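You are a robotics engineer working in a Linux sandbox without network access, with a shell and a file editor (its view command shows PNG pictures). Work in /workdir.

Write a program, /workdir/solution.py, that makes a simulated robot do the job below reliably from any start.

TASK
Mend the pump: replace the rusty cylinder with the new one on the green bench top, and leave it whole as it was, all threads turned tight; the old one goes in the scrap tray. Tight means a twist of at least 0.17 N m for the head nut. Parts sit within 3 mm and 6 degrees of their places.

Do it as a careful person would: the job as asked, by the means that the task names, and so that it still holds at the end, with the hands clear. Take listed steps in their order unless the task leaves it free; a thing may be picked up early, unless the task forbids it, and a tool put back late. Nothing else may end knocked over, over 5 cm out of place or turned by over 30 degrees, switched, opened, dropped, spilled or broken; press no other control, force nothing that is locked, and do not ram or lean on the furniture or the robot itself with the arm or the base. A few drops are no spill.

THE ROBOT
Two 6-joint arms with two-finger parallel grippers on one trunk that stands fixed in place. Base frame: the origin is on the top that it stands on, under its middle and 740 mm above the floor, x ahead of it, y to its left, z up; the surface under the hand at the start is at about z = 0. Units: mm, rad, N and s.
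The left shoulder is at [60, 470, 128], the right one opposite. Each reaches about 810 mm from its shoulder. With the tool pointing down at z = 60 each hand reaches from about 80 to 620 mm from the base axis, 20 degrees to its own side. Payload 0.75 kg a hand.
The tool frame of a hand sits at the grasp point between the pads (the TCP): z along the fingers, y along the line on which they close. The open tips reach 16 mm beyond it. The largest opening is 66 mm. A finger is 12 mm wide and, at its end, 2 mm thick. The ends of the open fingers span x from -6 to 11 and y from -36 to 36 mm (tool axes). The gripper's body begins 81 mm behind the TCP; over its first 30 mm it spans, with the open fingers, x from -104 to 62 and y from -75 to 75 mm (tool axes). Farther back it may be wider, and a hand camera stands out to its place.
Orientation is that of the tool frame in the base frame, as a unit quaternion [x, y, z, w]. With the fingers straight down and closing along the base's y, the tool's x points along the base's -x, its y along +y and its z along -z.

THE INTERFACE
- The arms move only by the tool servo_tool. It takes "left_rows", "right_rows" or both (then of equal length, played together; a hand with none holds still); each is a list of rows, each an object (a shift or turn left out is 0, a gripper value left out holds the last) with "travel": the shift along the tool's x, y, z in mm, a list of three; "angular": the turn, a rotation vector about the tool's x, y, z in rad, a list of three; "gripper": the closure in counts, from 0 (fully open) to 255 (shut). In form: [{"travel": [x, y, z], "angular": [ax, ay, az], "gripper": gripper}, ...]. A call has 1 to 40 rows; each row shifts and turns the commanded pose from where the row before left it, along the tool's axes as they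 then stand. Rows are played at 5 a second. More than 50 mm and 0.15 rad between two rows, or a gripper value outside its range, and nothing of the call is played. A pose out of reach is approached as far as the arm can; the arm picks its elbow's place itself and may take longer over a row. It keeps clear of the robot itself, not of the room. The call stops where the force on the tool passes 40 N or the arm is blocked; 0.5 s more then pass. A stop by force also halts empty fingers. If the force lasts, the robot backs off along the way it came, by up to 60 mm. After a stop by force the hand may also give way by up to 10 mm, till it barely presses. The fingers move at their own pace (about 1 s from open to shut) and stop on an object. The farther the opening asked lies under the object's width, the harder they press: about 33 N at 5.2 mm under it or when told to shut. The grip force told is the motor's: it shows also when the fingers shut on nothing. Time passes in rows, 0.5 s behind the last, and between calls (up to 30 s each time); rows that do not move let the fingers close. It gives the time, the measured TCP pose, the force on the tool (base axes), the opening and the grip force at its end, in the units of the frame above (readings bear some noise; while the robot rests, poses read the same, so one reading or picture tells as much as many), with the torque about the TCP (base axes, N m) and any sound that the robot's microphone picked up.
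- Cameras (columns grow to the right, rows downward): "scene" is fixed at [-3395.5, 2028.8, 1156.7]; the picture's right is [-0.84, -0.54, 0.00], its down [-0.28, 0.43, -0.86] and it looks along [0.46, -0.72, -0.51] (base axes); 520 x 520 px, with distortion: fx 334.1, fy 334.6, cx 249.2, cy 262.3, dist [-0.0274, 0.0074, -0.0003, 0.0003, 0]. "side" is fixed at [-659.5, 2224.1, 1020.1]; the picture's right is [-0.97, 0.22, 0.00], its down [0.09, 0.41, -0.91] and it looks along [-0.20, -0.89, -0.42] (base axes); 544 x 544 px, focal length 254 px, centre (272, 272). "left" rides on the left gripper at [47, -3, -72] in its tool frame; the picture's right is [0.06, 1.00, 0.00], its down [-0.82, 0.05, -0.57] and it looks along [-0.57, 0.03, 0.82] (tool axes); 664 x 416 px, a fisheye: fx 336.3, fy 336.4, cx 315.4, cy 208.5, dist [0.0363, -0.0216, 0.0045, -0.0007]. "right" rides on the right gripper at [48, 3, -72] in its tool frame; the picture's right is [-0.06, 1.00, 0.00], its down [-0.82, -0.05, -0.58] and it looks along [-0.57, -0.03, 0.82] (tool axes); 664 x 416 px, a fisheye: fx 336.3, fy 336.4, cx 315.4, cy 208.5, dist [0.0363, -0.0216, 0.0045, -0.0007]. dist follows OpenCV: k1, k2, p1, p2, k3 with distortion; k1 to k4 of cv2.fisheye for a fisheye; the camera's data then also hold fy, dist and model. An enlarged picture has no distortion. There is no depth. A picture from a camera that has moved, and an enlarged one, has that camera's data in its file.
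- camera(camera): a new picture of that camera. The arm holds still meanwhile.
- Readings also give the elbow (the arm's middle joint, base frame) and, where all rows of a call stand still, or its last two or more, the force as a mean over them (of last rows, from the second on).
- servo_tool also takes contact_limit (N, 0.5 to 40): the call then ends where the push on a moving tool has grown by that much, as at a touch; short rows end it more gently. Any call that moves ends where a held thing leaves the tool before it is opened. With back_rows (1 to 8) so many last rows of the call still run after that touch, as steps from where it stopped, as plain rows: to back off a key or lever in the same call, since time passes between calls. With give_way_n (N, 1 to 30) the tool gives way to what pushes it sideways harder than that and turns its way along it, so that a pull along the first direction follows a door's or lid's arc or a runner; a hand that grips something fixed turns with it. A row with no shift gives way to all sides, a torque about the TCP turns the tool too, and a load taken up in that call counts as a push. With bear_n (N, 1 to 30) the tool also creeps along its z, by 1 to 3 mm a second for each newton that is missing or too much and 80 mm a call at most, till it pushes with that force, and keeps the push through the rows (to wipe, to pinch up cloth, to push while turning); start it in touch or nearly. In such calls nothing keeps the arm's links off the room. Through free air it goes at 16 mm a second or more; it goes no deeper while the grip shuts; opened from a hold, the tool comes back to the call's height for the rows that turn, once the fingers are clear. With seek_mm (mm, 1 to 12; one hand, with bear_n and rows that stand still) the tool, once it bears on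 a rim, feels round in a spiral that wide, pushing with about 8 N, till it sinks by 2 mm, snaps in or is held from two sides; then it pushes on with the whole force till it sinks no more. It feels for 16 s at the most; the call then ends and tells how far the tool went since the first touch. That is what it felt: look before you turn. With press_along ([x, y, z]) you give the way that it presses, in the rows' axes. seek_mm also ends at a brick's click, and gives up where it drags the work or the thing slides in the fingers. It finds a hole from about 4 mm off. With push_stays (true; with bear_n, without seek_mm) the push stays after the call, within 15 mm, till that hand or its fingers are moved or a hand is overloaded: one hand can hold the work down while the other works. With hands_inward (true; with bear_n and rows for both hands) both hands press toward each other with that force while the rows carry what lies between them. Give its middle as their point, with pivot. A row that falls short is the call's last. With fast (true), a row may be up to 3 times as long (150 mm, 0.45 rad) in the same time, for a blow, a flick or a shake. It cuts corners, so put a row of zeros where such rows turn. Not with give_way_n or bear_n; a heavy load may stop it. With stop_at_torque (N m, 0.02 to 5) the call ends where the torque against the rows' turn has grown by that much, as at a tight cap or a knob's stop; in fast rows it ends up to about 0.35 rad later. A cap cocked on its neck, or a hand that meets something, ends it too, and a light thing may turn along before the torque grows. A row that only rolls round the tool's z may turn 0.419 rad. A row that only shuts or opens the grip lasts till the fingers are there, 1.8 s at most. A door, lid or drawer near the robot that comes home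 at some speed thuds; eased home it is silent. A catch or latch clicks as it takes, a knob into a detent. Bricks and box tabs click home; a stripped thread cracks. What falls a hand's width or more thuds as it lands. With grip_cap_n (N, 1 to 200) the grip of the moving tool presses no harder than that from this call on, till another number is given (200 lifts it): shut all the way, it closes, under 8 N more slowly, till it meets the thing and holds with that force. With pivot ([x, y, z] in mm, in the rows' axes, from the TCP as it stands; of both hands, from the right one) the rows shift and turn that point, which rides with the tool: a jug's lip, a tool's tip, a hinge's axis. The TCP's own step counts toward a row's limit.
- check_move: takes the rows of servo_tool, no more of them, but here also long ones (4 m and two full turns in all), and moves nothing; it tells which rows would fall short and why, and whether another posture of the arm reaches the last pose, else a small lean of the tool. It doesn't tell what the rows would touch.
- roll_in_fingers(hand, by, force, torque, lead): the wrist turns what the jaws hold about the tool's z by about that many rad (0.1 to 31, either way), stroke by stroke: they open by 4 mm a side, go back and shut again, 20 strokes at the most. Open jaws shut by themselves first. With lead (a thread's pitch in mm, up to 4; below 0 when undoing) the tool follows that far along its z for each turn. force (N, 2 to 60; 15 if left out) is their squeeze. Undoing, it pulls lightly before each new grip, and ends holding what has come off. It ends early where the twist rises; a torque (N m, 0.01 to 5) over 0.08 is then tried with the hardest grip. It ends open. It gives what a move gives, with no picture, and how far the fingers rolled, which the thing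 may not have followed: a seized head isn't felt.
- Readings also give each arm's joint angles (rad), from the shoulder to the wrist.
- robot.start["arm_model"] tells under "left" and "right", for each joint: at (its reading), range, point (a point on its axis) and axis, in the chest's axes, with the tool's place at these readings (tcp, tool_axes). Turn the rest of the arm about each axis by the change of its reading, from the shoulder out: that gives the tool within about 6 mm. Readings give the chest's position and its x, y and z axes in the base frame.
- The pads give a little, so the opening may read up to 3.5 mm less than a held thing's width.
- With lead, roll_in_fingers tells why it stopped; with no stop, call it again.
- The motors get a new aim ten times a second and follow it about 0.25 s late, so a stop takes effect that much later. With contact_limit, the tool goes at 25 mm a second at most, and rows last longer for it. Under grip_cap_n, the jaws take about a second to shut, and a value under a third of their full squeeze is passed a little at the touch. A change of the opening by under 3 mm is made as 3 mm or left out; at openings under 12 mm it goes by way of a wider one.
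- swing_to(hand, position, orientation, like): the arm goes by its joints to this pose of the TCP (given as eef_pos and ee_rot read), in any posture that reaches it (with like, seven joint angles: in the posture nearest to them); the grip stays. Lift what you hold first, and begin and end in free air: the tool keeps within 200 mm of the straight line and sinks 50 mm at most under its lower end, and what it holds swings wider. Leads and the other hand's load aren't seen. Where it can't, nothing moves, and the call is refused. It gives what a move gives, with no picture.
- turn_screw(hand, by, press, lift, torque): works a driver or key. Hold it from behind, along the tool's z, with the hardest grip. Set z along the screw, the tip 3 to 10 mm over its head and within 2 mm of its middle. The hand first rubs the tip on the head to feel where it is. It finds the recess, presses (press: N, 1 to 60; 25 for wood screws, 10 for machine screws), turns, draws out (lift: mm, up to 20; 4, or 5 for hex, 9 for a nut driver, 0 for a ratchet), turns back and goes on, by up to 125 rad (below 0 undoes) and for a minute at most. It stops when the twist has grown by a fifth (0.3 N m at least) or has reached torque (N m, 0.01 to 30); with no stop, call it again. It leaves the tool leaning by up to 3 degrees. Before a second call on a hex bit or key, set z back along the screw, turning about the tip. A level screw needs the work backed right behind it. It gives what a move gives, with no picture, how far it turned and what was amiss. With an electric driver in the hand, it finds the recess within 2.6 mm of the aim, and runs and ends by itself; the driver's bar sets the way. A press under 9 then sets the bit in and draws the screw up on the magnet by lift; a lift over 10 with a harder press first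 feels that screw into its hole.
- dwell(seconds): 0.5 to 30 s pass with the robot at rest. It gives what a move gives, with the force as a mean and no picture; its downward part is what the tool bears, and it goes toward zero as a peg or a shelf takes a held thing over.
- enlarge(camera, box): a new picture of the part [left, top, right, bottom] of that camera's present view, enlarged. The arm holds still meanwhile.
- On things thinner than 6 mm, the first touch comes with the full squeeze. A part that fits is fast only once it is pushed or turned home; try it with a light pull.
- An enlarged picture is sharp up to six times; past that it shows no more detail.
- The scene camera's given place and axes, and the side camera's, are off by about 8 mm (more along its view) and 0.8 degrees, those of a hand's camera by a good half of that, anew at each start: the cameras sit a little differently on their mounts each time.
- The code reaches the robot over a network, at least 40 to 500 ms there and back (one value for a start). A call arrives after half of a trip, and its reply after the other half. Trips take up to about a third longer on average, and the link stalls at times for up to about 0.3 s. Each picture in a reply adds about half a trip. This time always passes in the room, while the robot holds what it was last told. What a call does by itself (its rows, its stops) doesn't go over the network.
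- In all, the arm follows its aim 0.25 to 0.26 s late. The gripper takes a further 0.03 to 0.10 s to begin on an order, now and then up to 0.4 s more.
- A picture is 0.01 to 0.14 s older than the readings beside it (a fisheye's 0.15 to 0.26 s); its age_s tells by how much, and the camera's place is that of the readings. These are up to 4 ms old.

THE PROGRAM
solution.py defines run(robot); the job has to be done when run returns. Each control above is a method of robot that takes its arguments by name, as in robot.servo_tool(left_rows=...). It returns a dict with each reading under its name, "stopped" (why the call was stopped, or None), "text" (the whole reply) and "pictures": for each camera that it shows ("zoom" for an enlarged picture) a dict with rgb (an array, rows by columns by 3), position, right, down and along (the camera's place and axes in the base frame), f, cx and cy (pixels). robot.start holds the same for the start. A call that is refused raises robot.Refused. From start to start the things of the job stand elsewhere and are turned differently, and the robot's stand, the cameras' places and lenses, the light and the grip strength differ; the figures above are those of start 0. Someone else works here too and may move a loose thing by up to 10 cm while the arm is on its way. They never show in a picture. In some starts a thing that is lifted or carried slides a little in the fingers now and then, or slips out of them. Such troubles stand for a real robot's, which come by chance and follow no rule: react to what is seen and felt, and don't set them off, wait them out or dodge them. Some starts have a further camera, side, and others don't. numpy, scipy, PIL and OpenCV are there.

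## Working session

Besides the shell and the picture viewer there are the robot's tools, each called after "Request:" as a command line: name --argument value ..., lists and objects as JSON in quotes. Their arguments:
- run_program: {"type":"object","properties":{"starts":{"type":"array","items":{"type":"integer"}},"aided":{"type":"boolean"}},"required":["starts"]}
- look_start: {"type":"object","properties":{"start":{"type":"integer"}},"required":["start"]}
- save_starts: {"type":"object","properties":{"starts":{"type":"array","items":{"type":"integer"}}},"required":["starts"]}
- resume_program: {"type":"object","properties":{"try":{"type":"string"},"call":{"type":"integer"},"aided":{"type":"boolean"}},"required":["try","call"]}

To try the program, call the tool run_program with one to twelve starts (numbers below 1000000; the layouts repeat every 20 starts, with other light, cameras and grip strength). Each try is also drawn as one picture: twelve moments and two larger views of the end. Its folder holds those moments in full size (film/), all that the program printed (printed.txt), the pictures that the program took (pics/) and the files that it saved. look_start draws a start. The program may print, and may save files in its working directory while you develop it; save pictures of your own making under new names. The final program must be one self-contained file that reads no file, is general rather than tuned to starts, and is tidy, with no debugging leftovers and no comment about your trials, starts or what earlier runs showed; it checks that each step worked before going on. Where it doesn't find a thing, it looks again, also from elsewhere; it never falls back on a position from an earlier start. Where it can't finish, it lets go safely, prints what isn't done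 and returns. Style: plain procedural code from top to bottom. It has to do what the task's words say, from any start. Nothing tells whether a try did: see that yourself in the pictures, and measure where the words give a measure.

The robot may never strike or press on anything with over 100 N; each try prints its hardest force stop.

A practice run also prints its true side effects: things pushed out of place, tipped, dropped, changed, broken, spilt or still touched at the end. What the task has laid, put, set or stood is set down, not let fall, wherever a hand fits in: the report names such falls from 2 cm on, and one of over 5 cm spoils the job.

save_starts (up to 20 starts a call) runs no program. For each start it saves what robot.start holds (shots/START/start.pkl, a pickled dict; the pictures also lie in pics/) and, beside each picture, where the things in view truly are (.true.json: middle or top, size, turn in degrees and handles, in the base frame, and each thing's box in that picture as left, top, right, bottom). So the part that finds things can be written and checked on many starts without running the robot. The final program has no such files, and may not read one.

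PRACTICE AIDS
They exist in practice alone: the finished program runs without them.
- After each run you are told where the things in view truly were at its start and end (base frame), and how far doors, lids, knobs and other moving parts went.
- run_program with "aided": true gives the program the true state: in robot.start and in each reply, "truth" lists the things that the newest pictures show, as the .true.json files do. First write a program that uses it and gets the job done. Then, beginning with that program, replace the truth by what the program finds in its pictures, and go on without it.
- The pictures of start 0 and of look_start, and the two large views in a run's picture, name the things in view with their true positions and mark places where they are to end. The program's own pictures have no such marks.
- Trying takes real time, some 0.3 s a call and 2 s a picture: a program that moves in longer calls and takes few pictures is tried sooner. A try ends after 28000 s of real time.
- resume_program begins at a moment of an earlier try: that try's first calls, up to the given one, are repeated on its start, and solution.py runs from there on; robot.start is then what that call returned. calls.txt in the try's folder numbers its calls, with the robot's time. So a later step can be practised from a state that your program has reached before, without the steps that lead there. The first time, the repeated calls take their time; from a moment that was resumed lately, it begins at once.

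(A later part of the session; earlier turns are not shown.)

```bash
cd /workdir && cat src/a_geom.py src/b_shapes.py
```

```text
"""Replace the rusty cylinder of a twin-head compressor pump with the new one.

All places are in the pump's frame: the origin is on the bench under its middle, x runs along a head's studs, y from
head to head and z up. Units are mm, rad and N. The arms' readings are only rough, so the true pose of a hand comes
from fitting the edges of the pump's known shape to the pictures of that hand's camera.
"""
import cv2
import numpy as np
from scipy.optimize import least_squares
from scipy.spatial import ConvexHull
from scipy.spatial.transform import Rotation

inv = np.linalg.inv
norm = np.linalg.norm


class Trouble(Exception):
    """The job cannot go on."""


class Setback(Trouble):
    """A step went wrong in a way that another attempt may mend."""


# ---------------------------------------------------------------- poses

def pose_of(place=(0, 0, 0), turn=(0, 0, 0)):
    pose = np.eye(4)
    pose[:3, :3] = cv2.Rodrigues(np.array(turn, float))[0]
    pose[:3, 3] = place
    return pose


def nudge(step):
    return pose_of(step[:3], step[3:])


def shifted(pose, x=0, y=0, z=0):
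    return pose_of((x, y, z)) @ pose


def stepped(pose, step):
    """The pose shifted and turned about its own origin, in the outer axes."""
    new = pose_of(turn=step[3:]) @ pose
    new[:3, 3] = pose[:3, 3] + step[:3]
    return new


def gap(start, end):
    """The step that takes one pose to the other."""
    turn = Rotation.from_matrix(end[:3, :3] @ start[:3, :3].T).as_rotvec()
    return np.r_[end[:3, 3] - start[:3, 3], turn]


def carry(pose, points):
    """Points in the outer frame; a stack of poses gives a stack of points."""
    return points @ np.swapaxes(pose[..., :3, :3], -1, -2) + (pose[:, None, :3, 3] if pose.ndim > 2 else pose[:3, 3])


def yaw_of(pose):
    return np.arctan2(-pose[0, 1], pose[1, 1])


def tilt_of(pose):
    return np.arccos(np.clip(pose[2, 2], -1, 1))


def upright(place, yaw=0):
    return pose_of(place, (0, 0, yaw))


def hand_at(place, yaw=0, lean=0):
    """A tool that points down, with its camera looking towards yaw; a lean raises the camera's view."""
    return upright(place, yaw) @ pose_of(turn=(0, np.pi - lean, 0))


def grid(*axes):
    """All steps made of the given values of x, y, z and the three turns."""
    return np.stack(np.meshgrid(*axes, indexing="ij"), -1).reshape(-1, 6).astype(float)


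def span(half, step):
    return np.arange(-half, half + step / 2, step)


# ---------------------------------------------------------------- shapes
# A thing has edges (points with tangents), rods (round bars, seen by their outline) and convex solids; its sides and
# barrels are further edges and rods, which count only when it may have fallen over. Its state is "fixed" on the pump,
# "loose", "held", "lost", or "riding" on another part. Of a part are also known the width and the height at which the
# fingertips pinch it, and the turns that leave it looking the same.

HEAD_Y, STUD_X, STUD_TOP, PISTON_TOP = 95, 39, 194, 133
CYLINDER_Z, PLATE_Z, GASKET_Z, NUT_Z, PORT_TOP, PIPE_Z = 100, 150, 158, 184, 189, 224
NUT_H, THREAD, PITCH, LEG = 20, 6.3, 1.0, 48
TIP = 16
FORM = ("edges", "rods", "sides", "barrels", "solids", "corners")
ROUND = np.array([upright((0, 0, 0), yaw) for yaw in np.arange(24) * np.pi / 12])
TWOFOLD = ROUND[::12]


def line(start, end, count):
    start, end = np.array(start, float), np.array(end, float)
    points = np.linspace(start, end, count + 2)[1:-1]
    return np.c_[points, np.tile((end - start) / norm(end - start), (count, 1))]


def ring(x, y, z, radius, count):
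    angle = np.arange(count) * 2 * np.pi / count
    cos, sin = np.cos(angle), np.sin(angle)
    return np.c_[x + radius * cos, y + radius * sin, z + 0 * cos, -sin, cos, 0 * cos]


def oblong(x, y, z, spacing):
    corners = [(-x, -y, z), (x, -y, z), (x, y, z), (-x, y, z)]
    return [line(a, b, int(norm(np.subtract(a, b)) / spacing)) for a, b in zip(corners, corners[1:] + corners[:1])]


def block(xs, ys, zs):
    return np.array([(x, y, z) for x in xs for y in ys for z in zs])


def post(x, y, radius, zs):
    return np.vstack([ring(x, y, z, radius, 16)[:, :3] for z in zs])


def uprights(x, y, low, high, count):
    return [line((a, b, low), (a, b, high), count) for a in (-x, x) for b in (-y, y)]


def holes(z):
    return [ring(x, 0, z, 3.95, 16) for x in (-STUD_X, STUD_X)]


def barrel(low, high, radius, count):
    return (0, 0, low), (0, 0, high), radius, count


def thing(kind, pose, edges, solids, rods=(), sides=(), barrels=(), **facts):
    planes = [np.unique(ConvexHull(points).equations.round(5), axis=0) for points in solids]
    return {"kind": kind, "pose": pose, "seat": pose, "state": "loose", "edges": np.vstack(edges), "rods": list(rods),
            "sides": list(sides), "barrels": list(barrels), "solids": planes, "tumbled": False,
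            "corners": np.unique(np.vstack(solids), axis=0), **facts}


def pump_body():
    edges = oblong(65.1, 170.1, 8, 6) + [ring(x, y, 8.5, 3.5, 8) for x in (-55, 55) for y in (-158, 158)]
    motor = post(0, 52, 45, (-160, 160))[:, [0, 2, 1]]
    solids = [block((-65, 65), (-170, 170), (0, 8)), motor, block((-50, -40), (-40, 40), (30, 72))]
    rods = []
    for y in (-HEAD_Y, HEAD_Y):
        edges += [ring(0, y, PISTON_TOP, 19.5, 28), ring(0, y, 128.2, 22, 28), ring(0, y, 133.3, 3.55, 12)]
        solids += [block((-48, 48), (y - 34, y + 34), (8, CYLINDER_Z)), post(0, y, 20, (116, 132))]
        for x in (-STUD_X, STUD_X):
            edges.append(ring(x, y, STUD_TOP + 0.2, 2, 16))
            solids.append(post(x, y, 2.9, (CYLINDER_Z, STUD_TOP - 0.5)))
            rods.append(((x, y, CYLINDER_Z + 3), (x, y, STUD_TOP), 2.95, 18))
    return thing("body", np.eye(4), edges, solids, rods)


def cylinder_shape(pose):
    edges = [ring(0, 0, 50, 27.55, 48), ring(0, 0, 50, 23.95, 24), ring(0, 0, 48.5, 22.45, 48)]
    sides = [edge * (1, 1, -1, 1, 1, 1) + (0, 0, 50, 0, 0, 0) for edge in edges]
    profile = ((-0.2, 24.2), (-0.2, 27.5), (1.6, 22.6), (48.4, 22.6), (50.2, 24.2), (50.2, 27.5))
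    wall = np.stack([ring(0, 0, z, radius, 12)[:, :3] for z, radius in profile], 1)
    solids = [np.vstack(pair) for pair in zip(wall, np.roll(wall, 1, 0))]
    return thing("cylinder", pose, edges, solids, sides=sides, barrels=[barrel(0, 50, 27.55, 12)],
                 width=54.6, pinch=30, middle=25, twins=ROUND, reversible=True)


def plate_shape(pose):
    sides = [*oblong(50, 27.95, 0, 4), *holes(0), *uprights(50, 27.95, 0, 8, 2),
             ring(0, 0, 8, 9.6, 36), ring(0, 0, 0, 5, 12)]
    return thing("plate", pose, oblong(50, 27.95, 8, 4) + holes(8), [block((-50, 50), (-28, 28), (0, 8))], sides=sides,
                 width=55.5, thickness=7, pinch=3, middle=4, twins=TWOFOLD)


def valve_shape(pose):
    """The origin is that of the plate in whose pocket the valve sits."""
    edges = [ring(0, 0, 18.2, 3.95, 24)]
    sides = [ring(0, 0, 18, 7, 16), ring(0, 0, 16, 9, 24), ring(0, 0, 4.4, 8.6, 24)]
    solids = [np.vstack([post(0, 0, 8.8, (4, 16)), post(0, 0, 7, [18])])]
    return thing("valve", pose, edges, solids, sides=sides, barrels=[barrel(5, 16, 9, 5)],
                 width=17.5, thickness=13, pinch=9.5, middle=11, twins=ROUND, warm=True)


def gasket_shape(pose):
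    sides = [*oblong(51.15, 29.2, 4, 6), *oblong(27, 21, 4, 6), *oblong(27, 21, 0, 6), *holes(4), *holes(0)]
    solids = [block(xs, ys, (-0.5, 4)) for side in (-1, 1) for xs, ys in (
        ((-51.2, 51.2), (side * 21, side * 29.2)), ((side * 27, side * 51.2), (-29.2, 29.2)))]
    return thing("gasket", pose, oblong(51.15, 29.2, 0, 6), solids, sides=sides,
                 width=57.9, thickness=3, pinch=0, middle=2, twins=TWOFOLD, warm=True, reversible=True)


def cover_shape(pose):
    """The origin is that of the gasket on which the cover sits."""
    edges = [ring(0, 0, 31.2, 9.6, 24)]
    for side in (-1, 1):
        edges += [line((side * 50, -28, 26), (side * 50, 28, 26), 16), ring(side * STUD_X, 0, 26, 4, 16)]
        for a, b in ((-50, -22.6), (-12.6, 12.6), (22.6, 50)):
            edges.append(line((a, side * 27.95, 26), (b, side * 27.95, 26), 7))
        for x in (12.55, 15.65, 19.55, 22.65):
            edges.append(line((side * x, -28, 26), (side * x, 28, 26), 8))
    sides = [*oblong(50, 27.95, 4, 4), *oblong(24, 19.5, 4, 5), *holes(4), *uprights(50, 27.95, 4, 26, 5)]
    solids = [block((-50, 50), (-28, 28), (4, 26)), post(0, 0, 9.5, (26, 31))]
    return thing("cover", pose, edges, solids, sides=sides,
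                 width=55.5, thickness=21.5, pinch=12, middle=15, twins=TWOFOLD)


def nut_shape(pose):
    edges = [ring(0, 0, NUT_H + 0.2, 11.55, 36), ring(0, 0, NUT_H + 0.2, 3.2, 20)]
    sides = [ring(0, 0, 9.8, 11.55, 36), ring(0, 0, 0, 7.5, 24), ring(0, 0, 0, 3.8, 14)]
    solids = [post(0, 0, 12.3, (10, NUT_H)), post(0, 0, 7.5, (0, 10))]
    return thing("nut", pose, edges, solids, sides=sides, barrels=[barrel(10, NUT_H, 12.2, 5), barrel(0, 10, 7.5, 5)],
                 width=22.6, pinch=5, middle=15, twins=ROUND, rough=0.4)


def pipe_shape(pose):
    """The origin is in the middle of the bar, which runs along x; the legs point down."""
    bend = 15
    rods = [((bend - HEAD_Y, 0, 0), (HEAD_Y - bend, 0, 0), 5, 36)]
    edges, solids = [], [post(0, 0, 5.1, np.linspace(-88, 88, 9))[:, [2, 0, 1]]]
    for side in (-1, 1):
        arc = [(side * (HEAD_Y - bend + bend * np.sin(a)), 0, bend * (np.cos(a) - 1)) for a in np.arange(5) * np.pi / 8]
        rods += [(start, end, 5, 2) for start, end in zip(arc, arc[1:])]
        rods.append((arc[-1], (side * HEAD_Y, 0, -LEG), 5, 12))
        edges.append(ring(side * HEAD_Y, 0, -LEG, 5, 12))
        solids.append(post(side * HEAD_Y, 0, 5.1, (-LEG - 0.5, -8)))
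    return thing("pipe", pose, edges, solids, rods, width=7.7, pinch=-10, middle=0, twins=TWOFOLD, warm=True)


def tray_shape(pose):
    solids = [block((-60, 60), (-50, 50), (0, 4))]
    for side in (-1, 1):
        solids += [block((side * 56, side * 60), (-50, 50), (0, 25)), block((-60, 60), (side * 46, side * 50), (0, 25))]
    return thing("tray", pose, oblong(60, 50, 23.5, 4), solids, middle=12, twins=TWOFOLD, warm=True, rough=1.0)


def finger_shape(opening, pose):
    edges, solids = [], []
    for side in (-1, 1):
        flip = np.array([1, side, 1])
        out = np.array([0, opening / 2, 0])
        for a, b, count in (((7, -0.1, TIP), (0.5, -0.1, TIP), 8), ((-1.17, -0.1, TIP), (-23.1, 6.07, -45), 30),
                            ((8.65, 2, TIP), (16, 17.53, -20), 16)):
            edges.append(line((a + out) * flip, (b + out) * flip, count))
        blade = [(9.7, -0.8, 17), (-2.2, -0.8, 17), (9.7, 3, 17), (-2.2, 3, 17),
                 (22.5, 5.4, -45), (-24.5, 5.4, -45), (22.5, 30, -45), (-24.5, 30, -45)]
        solids.append((blade + out) * flip)
        solids.append(block((-25, 33), (side * (opening / 2 + 4.5), side * (opening / 2 + 45)), (-80, -42)))
    return thing("fingers", pose, edges, solids)


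def stack(base, rider):
    """Make one shape of a part and the one that rides on it; a grip on the lower one lifts both."""
    base["bare"], base["rider"], rider["state"] = {key: base[key] for key in FORM}, rider, "riding"
    for key in FORM:
        base[key] = base[key] + rider[key] if isinstance(base[key], list) else np.vstack([base[key], rider[key]])


def lose(shape):
    """Note that a thing is no longer where it was thought to be, nor its rider sure to be on it."""
    shape["state"] = "lost"
    if "bare" in shape:
        shape.update(shape.pop("bare"))
        shape["rider"].update(state="lost", pose=shape["pose"])


def come_to_rest(shape, within):
    """Note whether a thing stands upright or has fallen over, and take the plainest of its like poses."""
    pose, down, is_round = shape["pose"], pose_of((0, 0, -shape["middle"])), len(shape["twins"]) == len(ROUND)
    if "reversible" in shape and pose[2, 2] < 0:
        pose = pose @ inv(down) @ pose_of(turn=(np.pi, 0, 0)) @ down
    shape["tumbled"] = tilt_of(pose) > within
    if not shape["tumbled"]:
        pose = upright(middle_of(shape, pose), 0 if is_round else yaw_of(pose)) @ down
        pose = shifted(pose, z=-lowest(shape, pose) * (abs(lowest(shape, pose)) < 3.5))
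    elif is_round:
        pose = pose @ upright((0, 0, 0), np.arctan2(pose[2, 1], pose[2, 0]))
    shape["pose"] = pose


def whole_pump():
    scene = {"body": pump_body(), "pipe": pipe_shape(upright((0, 0, PIPE_Z), np.pi / 2))}
    for side in (-1, 1):
        for shape, x, z in ((cylinder_shape, 0, CYLINDER_Z), (plate_shape, 0, PLATE_Z), (valve_shape, 0, PLATE_Z),
                            (gasket_shape, 0, GASKET_Z), (cover_shape, 0, GASKET_Z)):
            part = shape(upright((x, side * HEAD_Y, z)))
            scene[part["kind"], side] = part
        for end in (-1, 1):
            scene["nut", side, end] = {**nut_shape(upright((end * STUD_X, side * HEAD_Y, NUT_Z))), "screwed": True}
    for shape in scene.values():
        shape["state"] = "fixed"
    for side in (-1, 1):
        stack(scene["plate", side], scene["valve", side])
        stack(scene["gasket", side], scene["cover", side])
    return scene


def present(scene, *but):
    """The things whose places are known."""
    return [shape for shape in scene.values()
            if shape["state"] in ("fixed", "loose") and not any(shape is other for other in but)]


def lowest(shape, pose=None):
    return carry(shape["pose"] if pose is None else pose, shape["corners"])[..., 2].min(-1)


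def gap_to(shape, points):
    """About how far points lie outside a thing."""
    local = carry(inv(shape["pose"]), points)
    gaps = np.maximum(shape["corners"].min(0) - local, local - shape["corners"].max(0)).max(-1)
    near = gaps < 40
    gaps[near] = np.min([(local[near] @ planes[:, :3].T + planes[:, 3]).max(-1) for planes in shape["solids"]], 0)
    return gaps


def middle_of(shape, pose=None):
    return carry(shape["pose"] if pose is None else pose, np.array([0, 0, shape["middle"]]))


def seated(shape):
    """Whether a part sits in its place on the pump."""
    miss = shape["pose"][:3, 3] - shape["seat"][:3, 3]
    turned = abs(np.sin(yaw_of(shape["pose"]) - yaw_of(shape["seat"]))) > 0.07 and len(shape["twins"]) < len(ROUND)
    return shape["state"] != "lost" and norm(miss) < 3 and tilt_of(shape["pose"]) < 0.06 and not turned
```

```bash
cd /workdir && cat src/c_vision.py src/d_arm.py src/e_look.py
```

```text
# ---------------------------------------------------------------- seeing

def project(picture, points):
    """Pixels of points that are given in the camera's axes."""
    x, y, z = np.moveaxis(points, -1, 0)
    if picture.get("model") == "fisheye":
        radius = np.hypot(x, y) + 1e-9
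        angle = np.arctan2(radius, z)
        scale = angle * np.polyval([*picture["dist"][::-1], 1], np.minimum(angle, 1.6) ** 2) / radius
    else:
        scale = 1 / np.maximum(z, 1e-3)
    return np.stack([picture["cx"] + picture["f"] * scale * x,
                     picture["cy"] + picture.get("fy", picture["f"]) * scale * y], -1)


def in_view(picture, pixels):
    height, width = picture["rgb"].shape[:2]
    return (pixels > 3).all(-1) & (pixels[..., 0] < width - 4) & (pixels[..., 1] < height - 4)


def sample(image, pixels):
    flat = np.clip(pixels, -9, 9999).astype(np.float32).reshape(len(pixels), -1, 2)
    values = cv2.remap(image, flat[..., 0], flat[..., 1], cv2.INTER_CUBIC, borderMode=cv2.BORDER_REPLICATE)
    return values.reshape(*pixels.shape[:-1], -1)


def hidden(points, eye, things):
    """Which points have a solid between them and the eye."""
    covered = np.zeros(len(points), bool)
    for other in things:
        back = inv(other["pose"])
        local = carry(back, points)
        towards = carry(back, eye) - local
        for planes in other["solids"]:
            room = -0.3 - planes[:, 3] - local @ planes[:, :3].T
            rate = towards @ planes[:, :3].T
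            rate[np.abs(rate) < 1e-9] = 1e-9
            reach = room / rate
            covered |= np.where(rate < 0, reach, 0).max(1) < np.where(rate > 0, reach, 1).min(1).clip(max=1)
    return covered


def carry_edges(pose, edges):
    return np.c_[carry(pose, edges[:, :3]), edges[:, 3:] @ pose[:3, :3].T]


def outline(shape, eye):
    """A thing's edges and the outlines of its rods, as points and tangents in the outer frame."""
    parts, rods = [shape["edges"]], shape["rods"]
    if shape["tumbled"]:
        parts, rods = parts + shape["sides"], rods + shape["barrels"]
    eye = carry(inv(shape["pose"]), eye)
    for start, end, radius, count in rods:
        axis = line(start, end, count)
        across = np.cross(axis[0, 3:], eye - start)
        towards = np.cross(across, axis[0, 3:])
        near = min(radius / norm(across), 1)
        for side in (-1, 1):
            offset = radius * (near * towards + side * np.sqrt(1 - near ** 2) * across) / norm(across)
            parts.append(axis + np.r_[offset, 0, 0, 0])
    return carry_edges(shape["pose"], np.vstack(parts))


def visible_edges(picture, shapes, screens):
    eye = picture["eye"][:3, 3]
    edges = np.vstack([outline(shape, eye) for shape in shapes])
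    edges = edges[in_view(picture, project(picture, carry(inv(picture["eye"]), edges[:, :3])))]
    return edges[~hidden(edges[:, :3], eye, screens)]


def edge_pixels(picture, points, tangents):
    pixels = project(picture, points)
    along = project(picture, points + 0.1 * tangents) - pixels
    return pixels, along / (norm(along, axis=-1, keepdims=True) + 1e-9)


def nearest_edges(picture, pixels, along, reach):
    """How far across each expected edge the picture has one, and whether it has."""
    if "smooth" not in picture:
        picture["smooth"] = cv2.GaussianBlur(picture["rgb"].astype(np.float32), (0, 0), 0.6)
    across = along @ [[0, 1], [-1, 0]]
    steps = span(reach + 1.5, 0.5)
    probes = pixels[:, None] + steps[:, None] * across[:, None]
    profile = sum(sample(picture["smooth"], probes + k * along[:, None]) for k in (-1.5, 0, 1.5)) / 3
    slope = norm(profile[:, 2:] - profile[:, :-2], axis=2) / np.sqrt(3)
    before, peak, after, steps = slope[:, :-2], slope[:, 1:-1], slope[:, 2:], steps[2:-2]
    merit = np.sqrt(peak) * np.exp(-0.5 * (steps / (0.6 * reach)) ** 2)
    merit *= (peak >= before) & (peak > after) & (peak > 3.5)
    best = np.arange(len(pixels)), merit.argmax(1)
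    fine = 0.25 * (before - after)[best] / np.minimum((before - 2 * peak + after)[best], -1e-6)
    return across, steps[best[1]] + fine, merit[best] > 0


def edge_misses(picture, edges, pivot, step, reach):
    """For edges in the pivot's axes: how far off they show after a step, whether they show, and what a step does."""
    to_camera = inv(picture["eye"]) @ pivot
    view = to_camera @ nudge(step)
    pixels, along = edge_pixels(picture, carry(view, edges[:, :3]), edges[:, 3:] @ view[:3, :3].T)
    across, miss, found = nearest_edges(picture, pixels, along, reach)
    probes = project(picture, carry(np.array([to_camera @ nudge(step + d) for d in np.eye(6) * 1e-4]), edges[:, :3]))
    return miss, found & in_view(picture, pixels), ((probes - pixels) * across).sum(2).T / 1e-4


def fit(pictures, shapes, screens, pivot, doubt, start=np.zeros(6), reaches=(5, 4, 3, 2, 2)):
    """Move shapes as one until their edges lie on those of the pictures.

    The step is taken in the pivot's axes, and doubt is how large each of its six parts is expected to be. Gives the
    motion, and the share and number of edge points that then agree.
    """
    step = np.array(start, float)
    motion = pivot @ nudge(step) @ inv(pivot)
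    moved = [{**shape, "pose": motion @ shape["pose"]} for shape in shapes]
    views = []
    for picture in pictures:
        others = [other for other in (*screens, *picture["hand"]) if not any(other is shape for shape in shapes)]
        edges = visible_edges(picture, moved, others + (moved if screens else []))
        if len(edges) >= 8:
            views.append((picture, carry_edges(inv(motion @ pivot), edges)))
    if not views:
        return {"motion": motion, "share": 0.0, "count": 0}
    weights = np.diag(1 / np.square(doubt))
    for reach in reaches:
        miss, found, slopes = map(np.concatenate, zip(*(edge_misses(*view, pivot, step, reach) for view in views)))
        change, rough = np.zeros(6), shapes[0].get("rough", 0) * norm(slopes[:, :3], axis=1)
        for _ in range(4):
            trust = found / (1 + (miss - slopes @ change) ** 2 / (reach ** 2 / 16 + rough ** 2)) / (0.64 + rough ** 2)
            change = np.linalg.solve(slopes.T * trust @ slopes + weights,
                                     slopes.T * trust @ miss - weights @ (step - start))
        step += change
        agree = found & (np.abs(miss - slopes @ change) < np.hypot(0.8, rough))
    return {"motion": pivot @ nudge(step) @ inv(pivot), "share": agree.mean(), "count": agree.sum()}


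def edge_directions(picture, blur):
    """For each pixel the doubled angle of its edge, as a vector that is the longer the clearer the edge."""
    if ("directions", blur) not in picture:
        image = cv2.GaussianBlur(picture["rgb"].astype(np.float32), (0, 0), 0.8)
        right, down = cv2.Sobel(image, -1, 1, 0) / 8, cv2.Sobel(image, -1, 0, 1) / 8
        doubled = np.dstack([(down ** 2 - right ** 2).mean(2), (-2 * right * down).mean(2)])
        doubled /= norm(doubled, axis=2, keepdims=True) + 25
        picture["directions", blur] = cv2.GaussianBlur(doubled, (0, 0), blur) * picture["open"][..., None]
    return picture["directions", blur]


def likely_steps(picture, edges, pivot, steps, count, blur=1.5):
    """Of many steps in the pivot's axes, the few distinct ones that lay the edges best on the picture's."""
    points, tangents = np.hsplit(carry_edges(inv(pivot), edges), 2)
    to_camera = inv(picture["eye"]) @ pivot
    directions = edge_directions(picture, blur)
    scores, marks = [], []
    for part in np.array_split(steps, 1 + len(steps) * len(edges) // 300000):
        turns = (to_camera[:3, :3] @ Rotation.from_rotvec(part[:, 3:]).as_matrix()).transpose(0, 2, 1)
        pixels, along = edge_pixels(picture, points @ turns + carry(to_camera, part[:, :3])[:, None], tangents @ turns)
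        seen = in_view(picture, pixels)
        column, row = np.moveaxis(np.rint(pixels * seen[..., None]).astype(int), -1, 0)
        x, y = np.moveaxis(along, -1, 0)
        found = directions[row, column]
        scores.append((seen * (found[..., 0] * (x * x - y * y) + found[..., 1] * 2 * x * y)).sum(1))
        marks.append(pixels[:, ::max(1, len(edges) // 5)])
    scores, marks, best = np.concatenate(scores), np.concatenate(marks), []
    for _ in range(count):
        index = scores.argmax()
        best.append(steps[index])
        scores[norm(marks - marks[index], axis=2).max(1) < 4 * blur] = -np.inf
    return best


def search(pictures, shapes, screens, pivot, doubt, steps, count=3, blur=1.5):
    """The best fit that starts from one of the steps that are most likely in the first picture."""
    edges = visible_edges(pictures[0], shapes, [*screens, *pictures[0]["hand"], *(shapes if screens else [])])
    starts = likely_steps(pictures[0], edges, pivot, steps, count, blur) if len(edges) else steps[:1] * 0
    return max((fit(pictures, shapes, screens, pivot, doubt, start) for start in starts), key=lambda f: f["count"])


def open_pixels(picture, opening, mount):
    """Which pixels the fingers leave free."""
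    height, width = picture["rgb"].shape[:2]
    column, row = np.meshgrid(np.arange(0, width, 4) + 1.5, np.arange(0, height, 4) + 1.5)
    rays = pixel_rays(picture, np.c_[column.ravel(), row.ravel()])
    covered = hidden(rays * 200, np.zeros(3), [finger_shape(opening, inv(mount))]).reshape(column.shape)
    return cv2.resize((~covered).astype(np.uint8), (width, height), interpolation=cv2.INTER_NEAREST)


def pixel_rays(picture, pixels):
    flat = (pixels - [picture["cx"], picture["cy"]]) / [picture["f"], picture.get("fy", picture["f"])]
    radius = norm(flat, axis=-1, keepdims=True) + 1e-9
    angle = np.arctan(radius)
    if picture.get("model") == "fisheye":
        for _ in range(8):
            angle = radius / np.polyval([*picture["dist"][::-1], 1], angle ** 2)
    return np.concatenate([np.sin(angle) * flat / radius, np.cos(angle)], -1)


# ---------------------------------------------------------------- the arms

JOINTS = [0, 1, 3, 4, 5, 6]
FRICTION = np.array([3, 17, 8, 3, 4.5, 4.5]) * 1e-3
CALIBRATION_DOUBT = np.array([300, 300, 2, 0.003, 0.003, 0.5, 1e-4, 0.04, 0.04, 0.05, 0.05, 0.05, 0.012, 0.012])


def new_arm(robot, name, scene, bench):
    """What is known of an arm: its chain, readings, aim, friction and calibration, and the world that it works in."""
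    model, picture = robot.start["arm_model"][name], robot.start["pictures"][name]
    axes = np.array(model["axis"])[JOINTS]
    tool = pose_of(model["tcp"], Rotation.from_matrix(np.transpose(model["tool_axes"])).as_rotvec())
    chest = pose_of(robot.start["chest position"])
    view = Rotation.from_matrix(np.transpose([picture["right"], picture["down"], picture["along"]]))
    hand = pose_of(robot.start[name + "_eef_pos"], Rotation.from_quat(robot.start[name + "_ee_rot"]).as_rotvec())
    arm = {"robot": robot, "name": name, "side": 1 if name == "left" else -1, "tool": chest @ tool,
           "axes": axes / norm(axes, axis=1, keepdims=True), "points": carry(chest, np.array(model["point"])[JOINTS]),
           "zero": np.array(model["at"])[JOINTS], "range": np.array(model["range"])[JOINTS],
           "mount": inv(hand) @ pose_of(picture["position"], view.as_rotvec()),
           "calibration": np.zeros(len(CALIBRATION_DOUBT)), "sightings": [], "local": None, "load": None,
           "friction": FRICTION.copy(), "aim doubt": np.full(6, 0.004), "scene": scene, "bench": bench}
    note_readings(arm, robot.start)
    arm["aim"] = arm["joints"]
    return arm


def note_readings(arm, reply):
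    name = arm["name"]
    arm["joints"], arm["opening"] = np.array(reply[name + "_joint angles"])[JOINTS], reply[name + "_grip_width"]
    arm["reply"] = reply


def chain(arm, joints):
    """The tool's pose in the base frame, and each joint's axis and a point on it."""
    pose, axes, points = np.eye(4), np.empty((6, 3)), np.empty((6, 3))
    for k, (axis, point, angle) in enumerate(zip(arm["axes"], arm["points"], joints - arm["zero"])):
        axes[k], points[k] = pose[:3, :3] @ axis, carry(pose, point)
        turn = pose_of(turn=axis * angle)
        turn[:3, 3] = point - turn[:3, :3] @ point
        pose = pose @ turn
    return pose @ arm["tool"], axes, points


def jacobian(pose, axes, points):
    return np.vstack([np.cross(axes, pose[:3, 3] - points).T, axes.T])


def solve_chain(arm, pose, joints):
    for _ in range(40):
        links = chain(arm, joints)
        miss = gap(links[0], pose)
        if norm(miss[:3]) < 0.01 and norm(miss[3:]) < 1e-4:
            return joints
        change = np.linalg.solve(jacobian(*links), miss)
        joints = joints + change / max(1, np.abs(change).max() / 0.3)
    return None


def joint_errors(arm, joints, calibration):
    """By how much the joints truly differ from their readings: an offset each, and sag at shoulder and elbow."""
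    points = chain(arm, joints)[2][:, :2]
    levers = np.array([norm(points[4] - points[1]) / 400 - 1, norm(points[4] - points[2]) / 290 - 1])
    return calibration[6:12] + np.r_[0, calibration[12:] * levers, 0, 0, 0]


def true_joints(arm, joints):
    errors = joint_errors(arm, joints, arm["calibration"])
    if arm["local"]:
        seen_at, rest = arm["local"]
        errors = errors + rest * np.exp(-np.sum((joints - seen_at)[:5] ** 2) / 0.4 ** 2)
    return joints + errors


def tool_pose(arm):
    return nudge(arm["calibration"][:6]) @ chain(arm, true_joints(arm, arm["joints"]))[0]


def joints_for(arm, pose, near):
    """The readings at which the tool truly has this pose, or None if it is out of reach."""
    pose, (_, shoulder, elbow, _, wrist, _) = inv(nudge(arm["calibration"][:6])) @ pose, arm["points"]
    if norm(carry(pose @ inv(arm["tool"]), wrist) - shoulder) > norm(elbow - shoulder) + norm(wrist - elbow):
        return None
    true = solve_chain(arm, pose, true_joints(arm, near))
    if true is None:
        return None
    joints = true = (true + np.pi) % (2 * np.pi) - np.pi
    for _ in range(3):
        joints = joints + true - true_joints(arm, joints)
    low = np.minimum(arm["range"][:, 0] + 0.03, arm["joints"] - 0.002)
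    high = np.maximum(arm["range"][:, 1] - 0.03, arm["joints"] + 0.002)
    return joints if ((joints > low) & (joints < high)).all() else None


def calibrate(arm, pose):
    """Take in that the tool has been seen at this pose."""
    arm["sightings"].append((arm["joints"], pose))
    if len(arm["sightings"]) > 24:
        joints = np.array([joints for joints, _ in arm["sightings"]])
        nearest = (norm(joints[:, None] - joints, axis=2) + np.tri(len(joints)) * 9).min(1)
        del arm["sightings"][nearest.argmin()]
    scale = np.array([1, 1, 1, 300, 300, 300]) / 0.7
    for _ in range(3):
        calibration = arm["calibration"]
        base = nudge(calibration[:6])
        rows, misses = [np.diag(1 / CALIBRATION_DOUBT)], [-calibration / CALIBRATION_DOUBT]
        for joints, seen in arm["sightings"]:
            errors = joint_errors(arm, joints, calibration)
            tool, axes, points = chain(arm, joints + errors)
            tool = base @ tool
            by_joint = jacobian(tool, axes @ base[:3, :3].T, carry(base, points))
            by_turn = jacobian(tool, np.eye(3), base[:3, 3])
            levers = joint_errors(arm, joints, np.r_[np.zeros(12), 1, 1])[1:3]
            miss = gap(tool, seen) * scale
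            trust = (1 + (norm(miss) / 4) ** 2) ** -0.5 if len(arm["sightings"]) > 6 else 1
            rows.append(np.c_[np.eye(6, 3), by_turn, by_joint, by_joint[:, 1:3] * levers] * scale[:, None] * trust)
            misses.append(miss * trust)
        arm["calibration"] = calibration + np.linalg.lstsq(np.vstack(rows), np.concatenate(misses))[0]
    expected = arm["joints"] + joint_errors(arm, arm["joints"], arm["calibration"])
    true = solve_chain(arm, inv(nudge(arm["calibration"][:6])) @ pose, expected)
    arm["local"] = None if true is None else (arm["joints"], true - expected)


def send(arm, rows, **options):
    """Play rows; a stop, or a load that has left the fingers, is a setback."""
    for first in range(0, len(rows), 40):
        reply = arm["robot"].servo_tool(**{arm["name"] + "_rows": rows[first:first + 40]}, **options)
        note_readings(arm, reply)
        stop = reply["stopped"] or ("out of reach" in reply["text"] and "a pose is out of reach")
        if stop:
            arm["aim"], arm["aim doubt"] = arm["joints"], 2 * FRICTION
        load = arm["load"]
        if load and ("left the tool" in str(stop) or arm["opening"] < arm["held at"] / 2):
            arm["load"], load["pose"] = None, tool_pose(arm) @ arm["grip"]
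            lose(load)
            raise Setback(f"the {load['kind']} slipped out of the fingers")
        if stop:
            raise Setback(stop)


def rows_through(arm, aims, most=(49, 0.148)):
    """Rows that take the arm from its present aim through these joint aims."""
    rows, poses = [], [chain(arm, aim)[0] for aim in [arm["aim"], *aims]]
    for start, end in zip(poses, poses[1:]):
        step = gap(start, end)
        parts = int(max(norm(step[:3]) / most[0], norm(step[3:]) / most[1])) + 1
        for part in range(parts):
            back = stepped(start, step * part / parts)[:3, :3].T
            rows.append({"travel": list(back @ step[:3] / parts), "angular": list(back @ step[3:] / parts)})
    return rows


def joint_path(arm, poses, pace, start=None):
    """Joint readings along straight lines through the poses, or None if a part of them is out of reach."""
    path = [arm["joints"] if start is None else start]
    here = nudge(arm["calibration"][:6]) @ chain(arm, true_joints(arm, path[0]))[0]
    for pose in poses:
        step = gap(here, pose)
        count = int(max(norm(step[:3]) / pace, norm(step[3:]) / min(0.13, pace / 150))) + 1
        for part in range(1, count + 1):
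            path.append(joints_for(arm, stepped(here, step * part / count), path[-1]))
            if path[-1] is None or np.abs(path[-1] - path[-2]).max() > 0.5:
                return None
        here = pose
    return path


def follow(arm, path, free=True, opening=None):
    """Run along a joint path, leading each joint by its friction, and let the joints rest at its end."""
    at, way, aims = path[0], np.zeros(6), []
    for joints in path[1:]:
        moving = np.abs(joints - at) > 0.0006
        way = np.where(moving, np.sign(joints - at), way)
        if not aims:
            aims.append(at + way * arm["friction"])
        at = np.where(moving, joints, at)
        aims.append(at + way * arm["friction"])
    rows = rows_through(arm, [*aims, aims[-1], at])
    if opening is not None:
        rows[0]["gripper"] = counts(opening)
    arm["aim"] = at
    send(arm, rows)
    if free:
        learn_friction(arm, way, arm["joints"] - at, np.abs(at - path[0]))


def learn_friction(arm, way, overshoot, distance):
    """Share a free move's error between the aim, which is not read back, and the joints' friction."""
    stuck = (np.abs(overshoot + way * distance) < 0.0012) & (distance < 0.004)
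    way = way * ~stuck
    doubt = arm["aim doubt"] ** 2 + (0.01 * norm(distance[:3])) ** 2 + 0.0008 ** 2
    gain = np.abs(way) * doubt / (doubt + (0.001 + 0.1 * FRICTION) ** 2)
    arm["aim"] = arm["aim"] + gain * overshoot
    arm["aim doubt"] = np.sqrt(doubt * (1 - gain))
    arm["friction"] = np.clip(arm["friction"] - 0.3 * (1 - gain) * way * overshoot, FRICTION / 3, FRICTION * 2)


def move(arm, *poses, pace=30, free=True, opening=None):
    path = joint_path(arm, poses, pace)
    if path is None:
        raise Setback(f"the {arm['name']} hand cannot reach {poses[-1][:3, 3].round()}")
    follow(arm, path, free, opening)


def settle(arm, pose, within=0.6):
    for _ in range(3):
        miss = gap(tool_pose(arm), pose)
        if norm(miss[:2]) < within and abs(miss[2]) < 1.5 * within and norm(miss[3:]) < 0.008:
            break
        move(arm, pose, pace=5)


def counts(opening):
    return float(np.clip(255 * (1 - opening / 66), 0, 255))


def set_fingers(arm, opening):
    send(arm, [{"gripper": counts(opening)}, {}])


# ---------------------------------------------------------------- looking

HAND_DOUBT = np.array([1.2, 1.2, 1.2, 0.005, 0.005, 0.005])


def snapshot(arm):
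    """A new picture, with the camera's pose as the readings give it and with what the hand holds."""
    picture = arm["robot"].camera(camera=arm["name"])["pictures"][arm["name"]]
    picture["open"] = open_pixels(picture, arm["opening"], arm["mount"])
    DEV["arm"] = arm  # DEV
    place_eye(arm, picture)
    return picture


def place_eye(arm, picture):
    tool = tool_pose(arm)
    picture["eye"] = tool @ arm["mount"]
    picture["hand"] = [finger_shape(arm["opening"], tool)]
    if arm["load"]:
        arm["load"]["pose"] = tool @ arm["grip"]
        picture["hand"].append(arm["load"])


def find_mount(arm, picture):
    """Correct the camera's place on the hand by where it sees the open fingers."""
    picture = {**picture, "eye": arm["mount"], "hand": [], "open": np.ones(picture["rgb"].shape[:2])}
    fingers = finger_shape(arm["opening"], np.eye(4))
    steps = grid(span(10, 1), span(10, 1), span(10, 1), 0, 0, 0)
    found = search([picture], [fingers], [], arm["mount"], [5, 5, 5, 0.008, 0.008, 0.008], steps, blur=2)
    if found["share"] > 0.7:
        arm["mount"] = inv(found["motion"]) @ arm["mount"]
    return found["share"] > 0.7


def landmarks(scene):
    return [shape for shape in scene.values() if shape["state"] == "fixed"]


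def look(arm, wide=False):
    """A new picture; where it shows enough of the pump, that tells the hand's true pose."""
    picture = snapshot(arm)
    marks, screens, eye = landmarks(arm["scene"]), present(arm["scene"]), picture["eye"]
    if wide:
        steps = grid(0, 0, 0, span(0.1, 0.007), span(0.1, 0.007), span(0.075, 0.025))
        eye = inv(search([picture], marks, screens, eye, HAND_DOUBT * 10, steps, 5, 2)["motion"]) @ eye
    found = fit([{**picture, "eye": eye}], marks, screens, eye, HAND_DOUBT * (4 if wide else 1))
    if found["share"] < 0.7 and not wide:
        steps = grid(span(6, 2), span(6, 2), 0, span(0.03, 0.006), span(0.03, 0.006), 0)
        other = search([picture], marks, screens, eye, HAND_DOUBT * 2, steps)
        found = other if other["count"] > 1.15 * found["count"] else found
    before = tool_pose(arm)  # DEV
    if found["share"] > 0.6 and found["count"] > 50:
        calibrate(arm, inv(found["motion"]) @ eye @ inv(arm["mount"]))
        place_eye(arm, picture)
    trace("locate", arm, picture, f"{found['share']:.2f} {found['count']} {mm(gap(before, tool_pose(arm)))}")  # DEV
    return picture


def find_pump(arm, picture):
    """Search the whole picture for the pump and tie the arm's frame to it."""
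    marks, above = landmarks(arm["scene"]), np.array([0, 0, 1e4])
    tops = np.vstack([outline(shape, above) for shape in marks])
    tops = tops[(tops[:, 2] > NUT_Z - 1) & ~hidden(tops[:, :3], above, marks)][::3]
    steps = grid(span(140, 4) + 190, span(200, 4), 0, 0, 0, span(0.18, 0.06))
    tilts = grid(0, 0, span(12, 6), span(0.1, 0.02), span(0.1, 0.02), span(0.03, 0.03))
    head, tries = pose_of((0, arm["side"] * HEAD_Y, NUT_Z)), []
    for step in likely_steps(picture, tops, np.eye(4), steps, 6, 2.5):
        eye = inv(nudge(step)) @ picture["eye"]
        view = {**picture, "eye": eye, "hand": [finger_shape(arm["opening"], eye @ inv(arm["mount"]))]}
        view["eye"] = inv(search([view], marks, marks, head, HAND_DOUBT * 10, tilts, 3, 2.5)["motion"]) @ eye
        found = fit([view], marks, marks, head, HAND_DOUBT * 10)
        tries.append({**found, "eye": inv(found["motion"]) @ view["eye"]})
    best = max(tries, key=lambda found: found["count"])
    trace("find pump", arm, {**picture, "eye": best["eye"]}, f"{best['share']:.2f} {best['count']}")  # DEV
    if best["share"] < 0.6 or best["count"] < 150:
        return False
    calibrate(arm, best["eye"] @ inv(arm["mount"]))
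    return True


def agrees(found):
    return found["share"] > 0.55 and found["count"] >= 20


def spot(pictures, scene, shape):
    """Fit a thing that lies near where it is thought to be, and keep its pose if the pictures bear it out."""
    tilt = 0.004 if tilt_of(shape["pose"]) < 0.03 else 0.04
    found = search(pictures, [shape], present(scene), pose_of(shape["pose"][:3, 3]), [3, 3, 1.5, tilt, tilt, 0.03],
                   grid(span(6, 1), span(6, 1), 0, 0, 0, 0))
    before = shape["pose"]  # DEV
    if agrees(found):
        shape["pose"] = found["motion"] @ shape["pose"]
    trace("spot", DEV["arm"], pictures[-1], f"{found['share']:.2f} {found['count']} {shape['kind']} {mm(gap(before, shape['pose']))} at {shape['pose'][:3, 3].round(1)}")  # DEV
    return agrees(found)


def confirm(arm, shape):
    """Look whether a thing is where it is thought to be, and a plate still has its valve."""
    pictures = [look(arm)]
    there = spot(pictures, arm["scene"], shape)
    if there and shape["kind"] == "plate" and "bare" in shape:
        there = spot(pictures, arm["scene"], {**shape["rider"], "pose": shape["pose"], "tumbled": True})
    if not there:
        lose(shape)
        raise Setback(f"the {shape['kind']} is not where it was")


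def check_grip(arm, pictures=None):
    """Fit the held part in pictures of either hand, and note how it lies in the fingers."""
    pictures = pictures or [look(arm)]
    load, tool = arm["load"], tool_pose(arm)
    load["pose"] = tool @ arm["grip"]
    tips = tool @ pose_of((0, 0, TIP))
    doubt = [2, 0.7, 1.5, 0.06 if load["kind"] == "pipe" else 0.01, 0.015 if load["kind"] == "nut" else 0.04, 0.01]
    doubt = np.multiply(doubt, len(pictures))
    screens = [*present(arm["scene"]), finger_shape(arm["opening"], tool)]
    found = fit(pictures, [load], screens, tips, doubt)
    if found["share"] < 0.8:
        steps = grid(span(12, 1), 0, span(10, 1), 0, span(0.3, 0.05), 0)
        other = search(pictures, [load], screens, tips, doubt, steps, 5)
        found = other if other["count"] > 1.15 * found["count"] else found
    before = arm["grip"]  # DEV
    if agrees(found):
        load["pose"] = found["motion"] @ load["pose"]
        arm["grip"] = inv(tool) @ load["pose"]
    trace("grip", DEV["arm"], pictures[-1], f"{found['share']:.2f} {found['count']} {load['kind']} {mm(gap(before, arm['grip']))} at {load['pose'][:3, 3].round(1)} {np.degrees(tilt_of(load['pose'])):.1f}", [load])  # DEV
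    truth(pictures[-1], load)  # DEV
```

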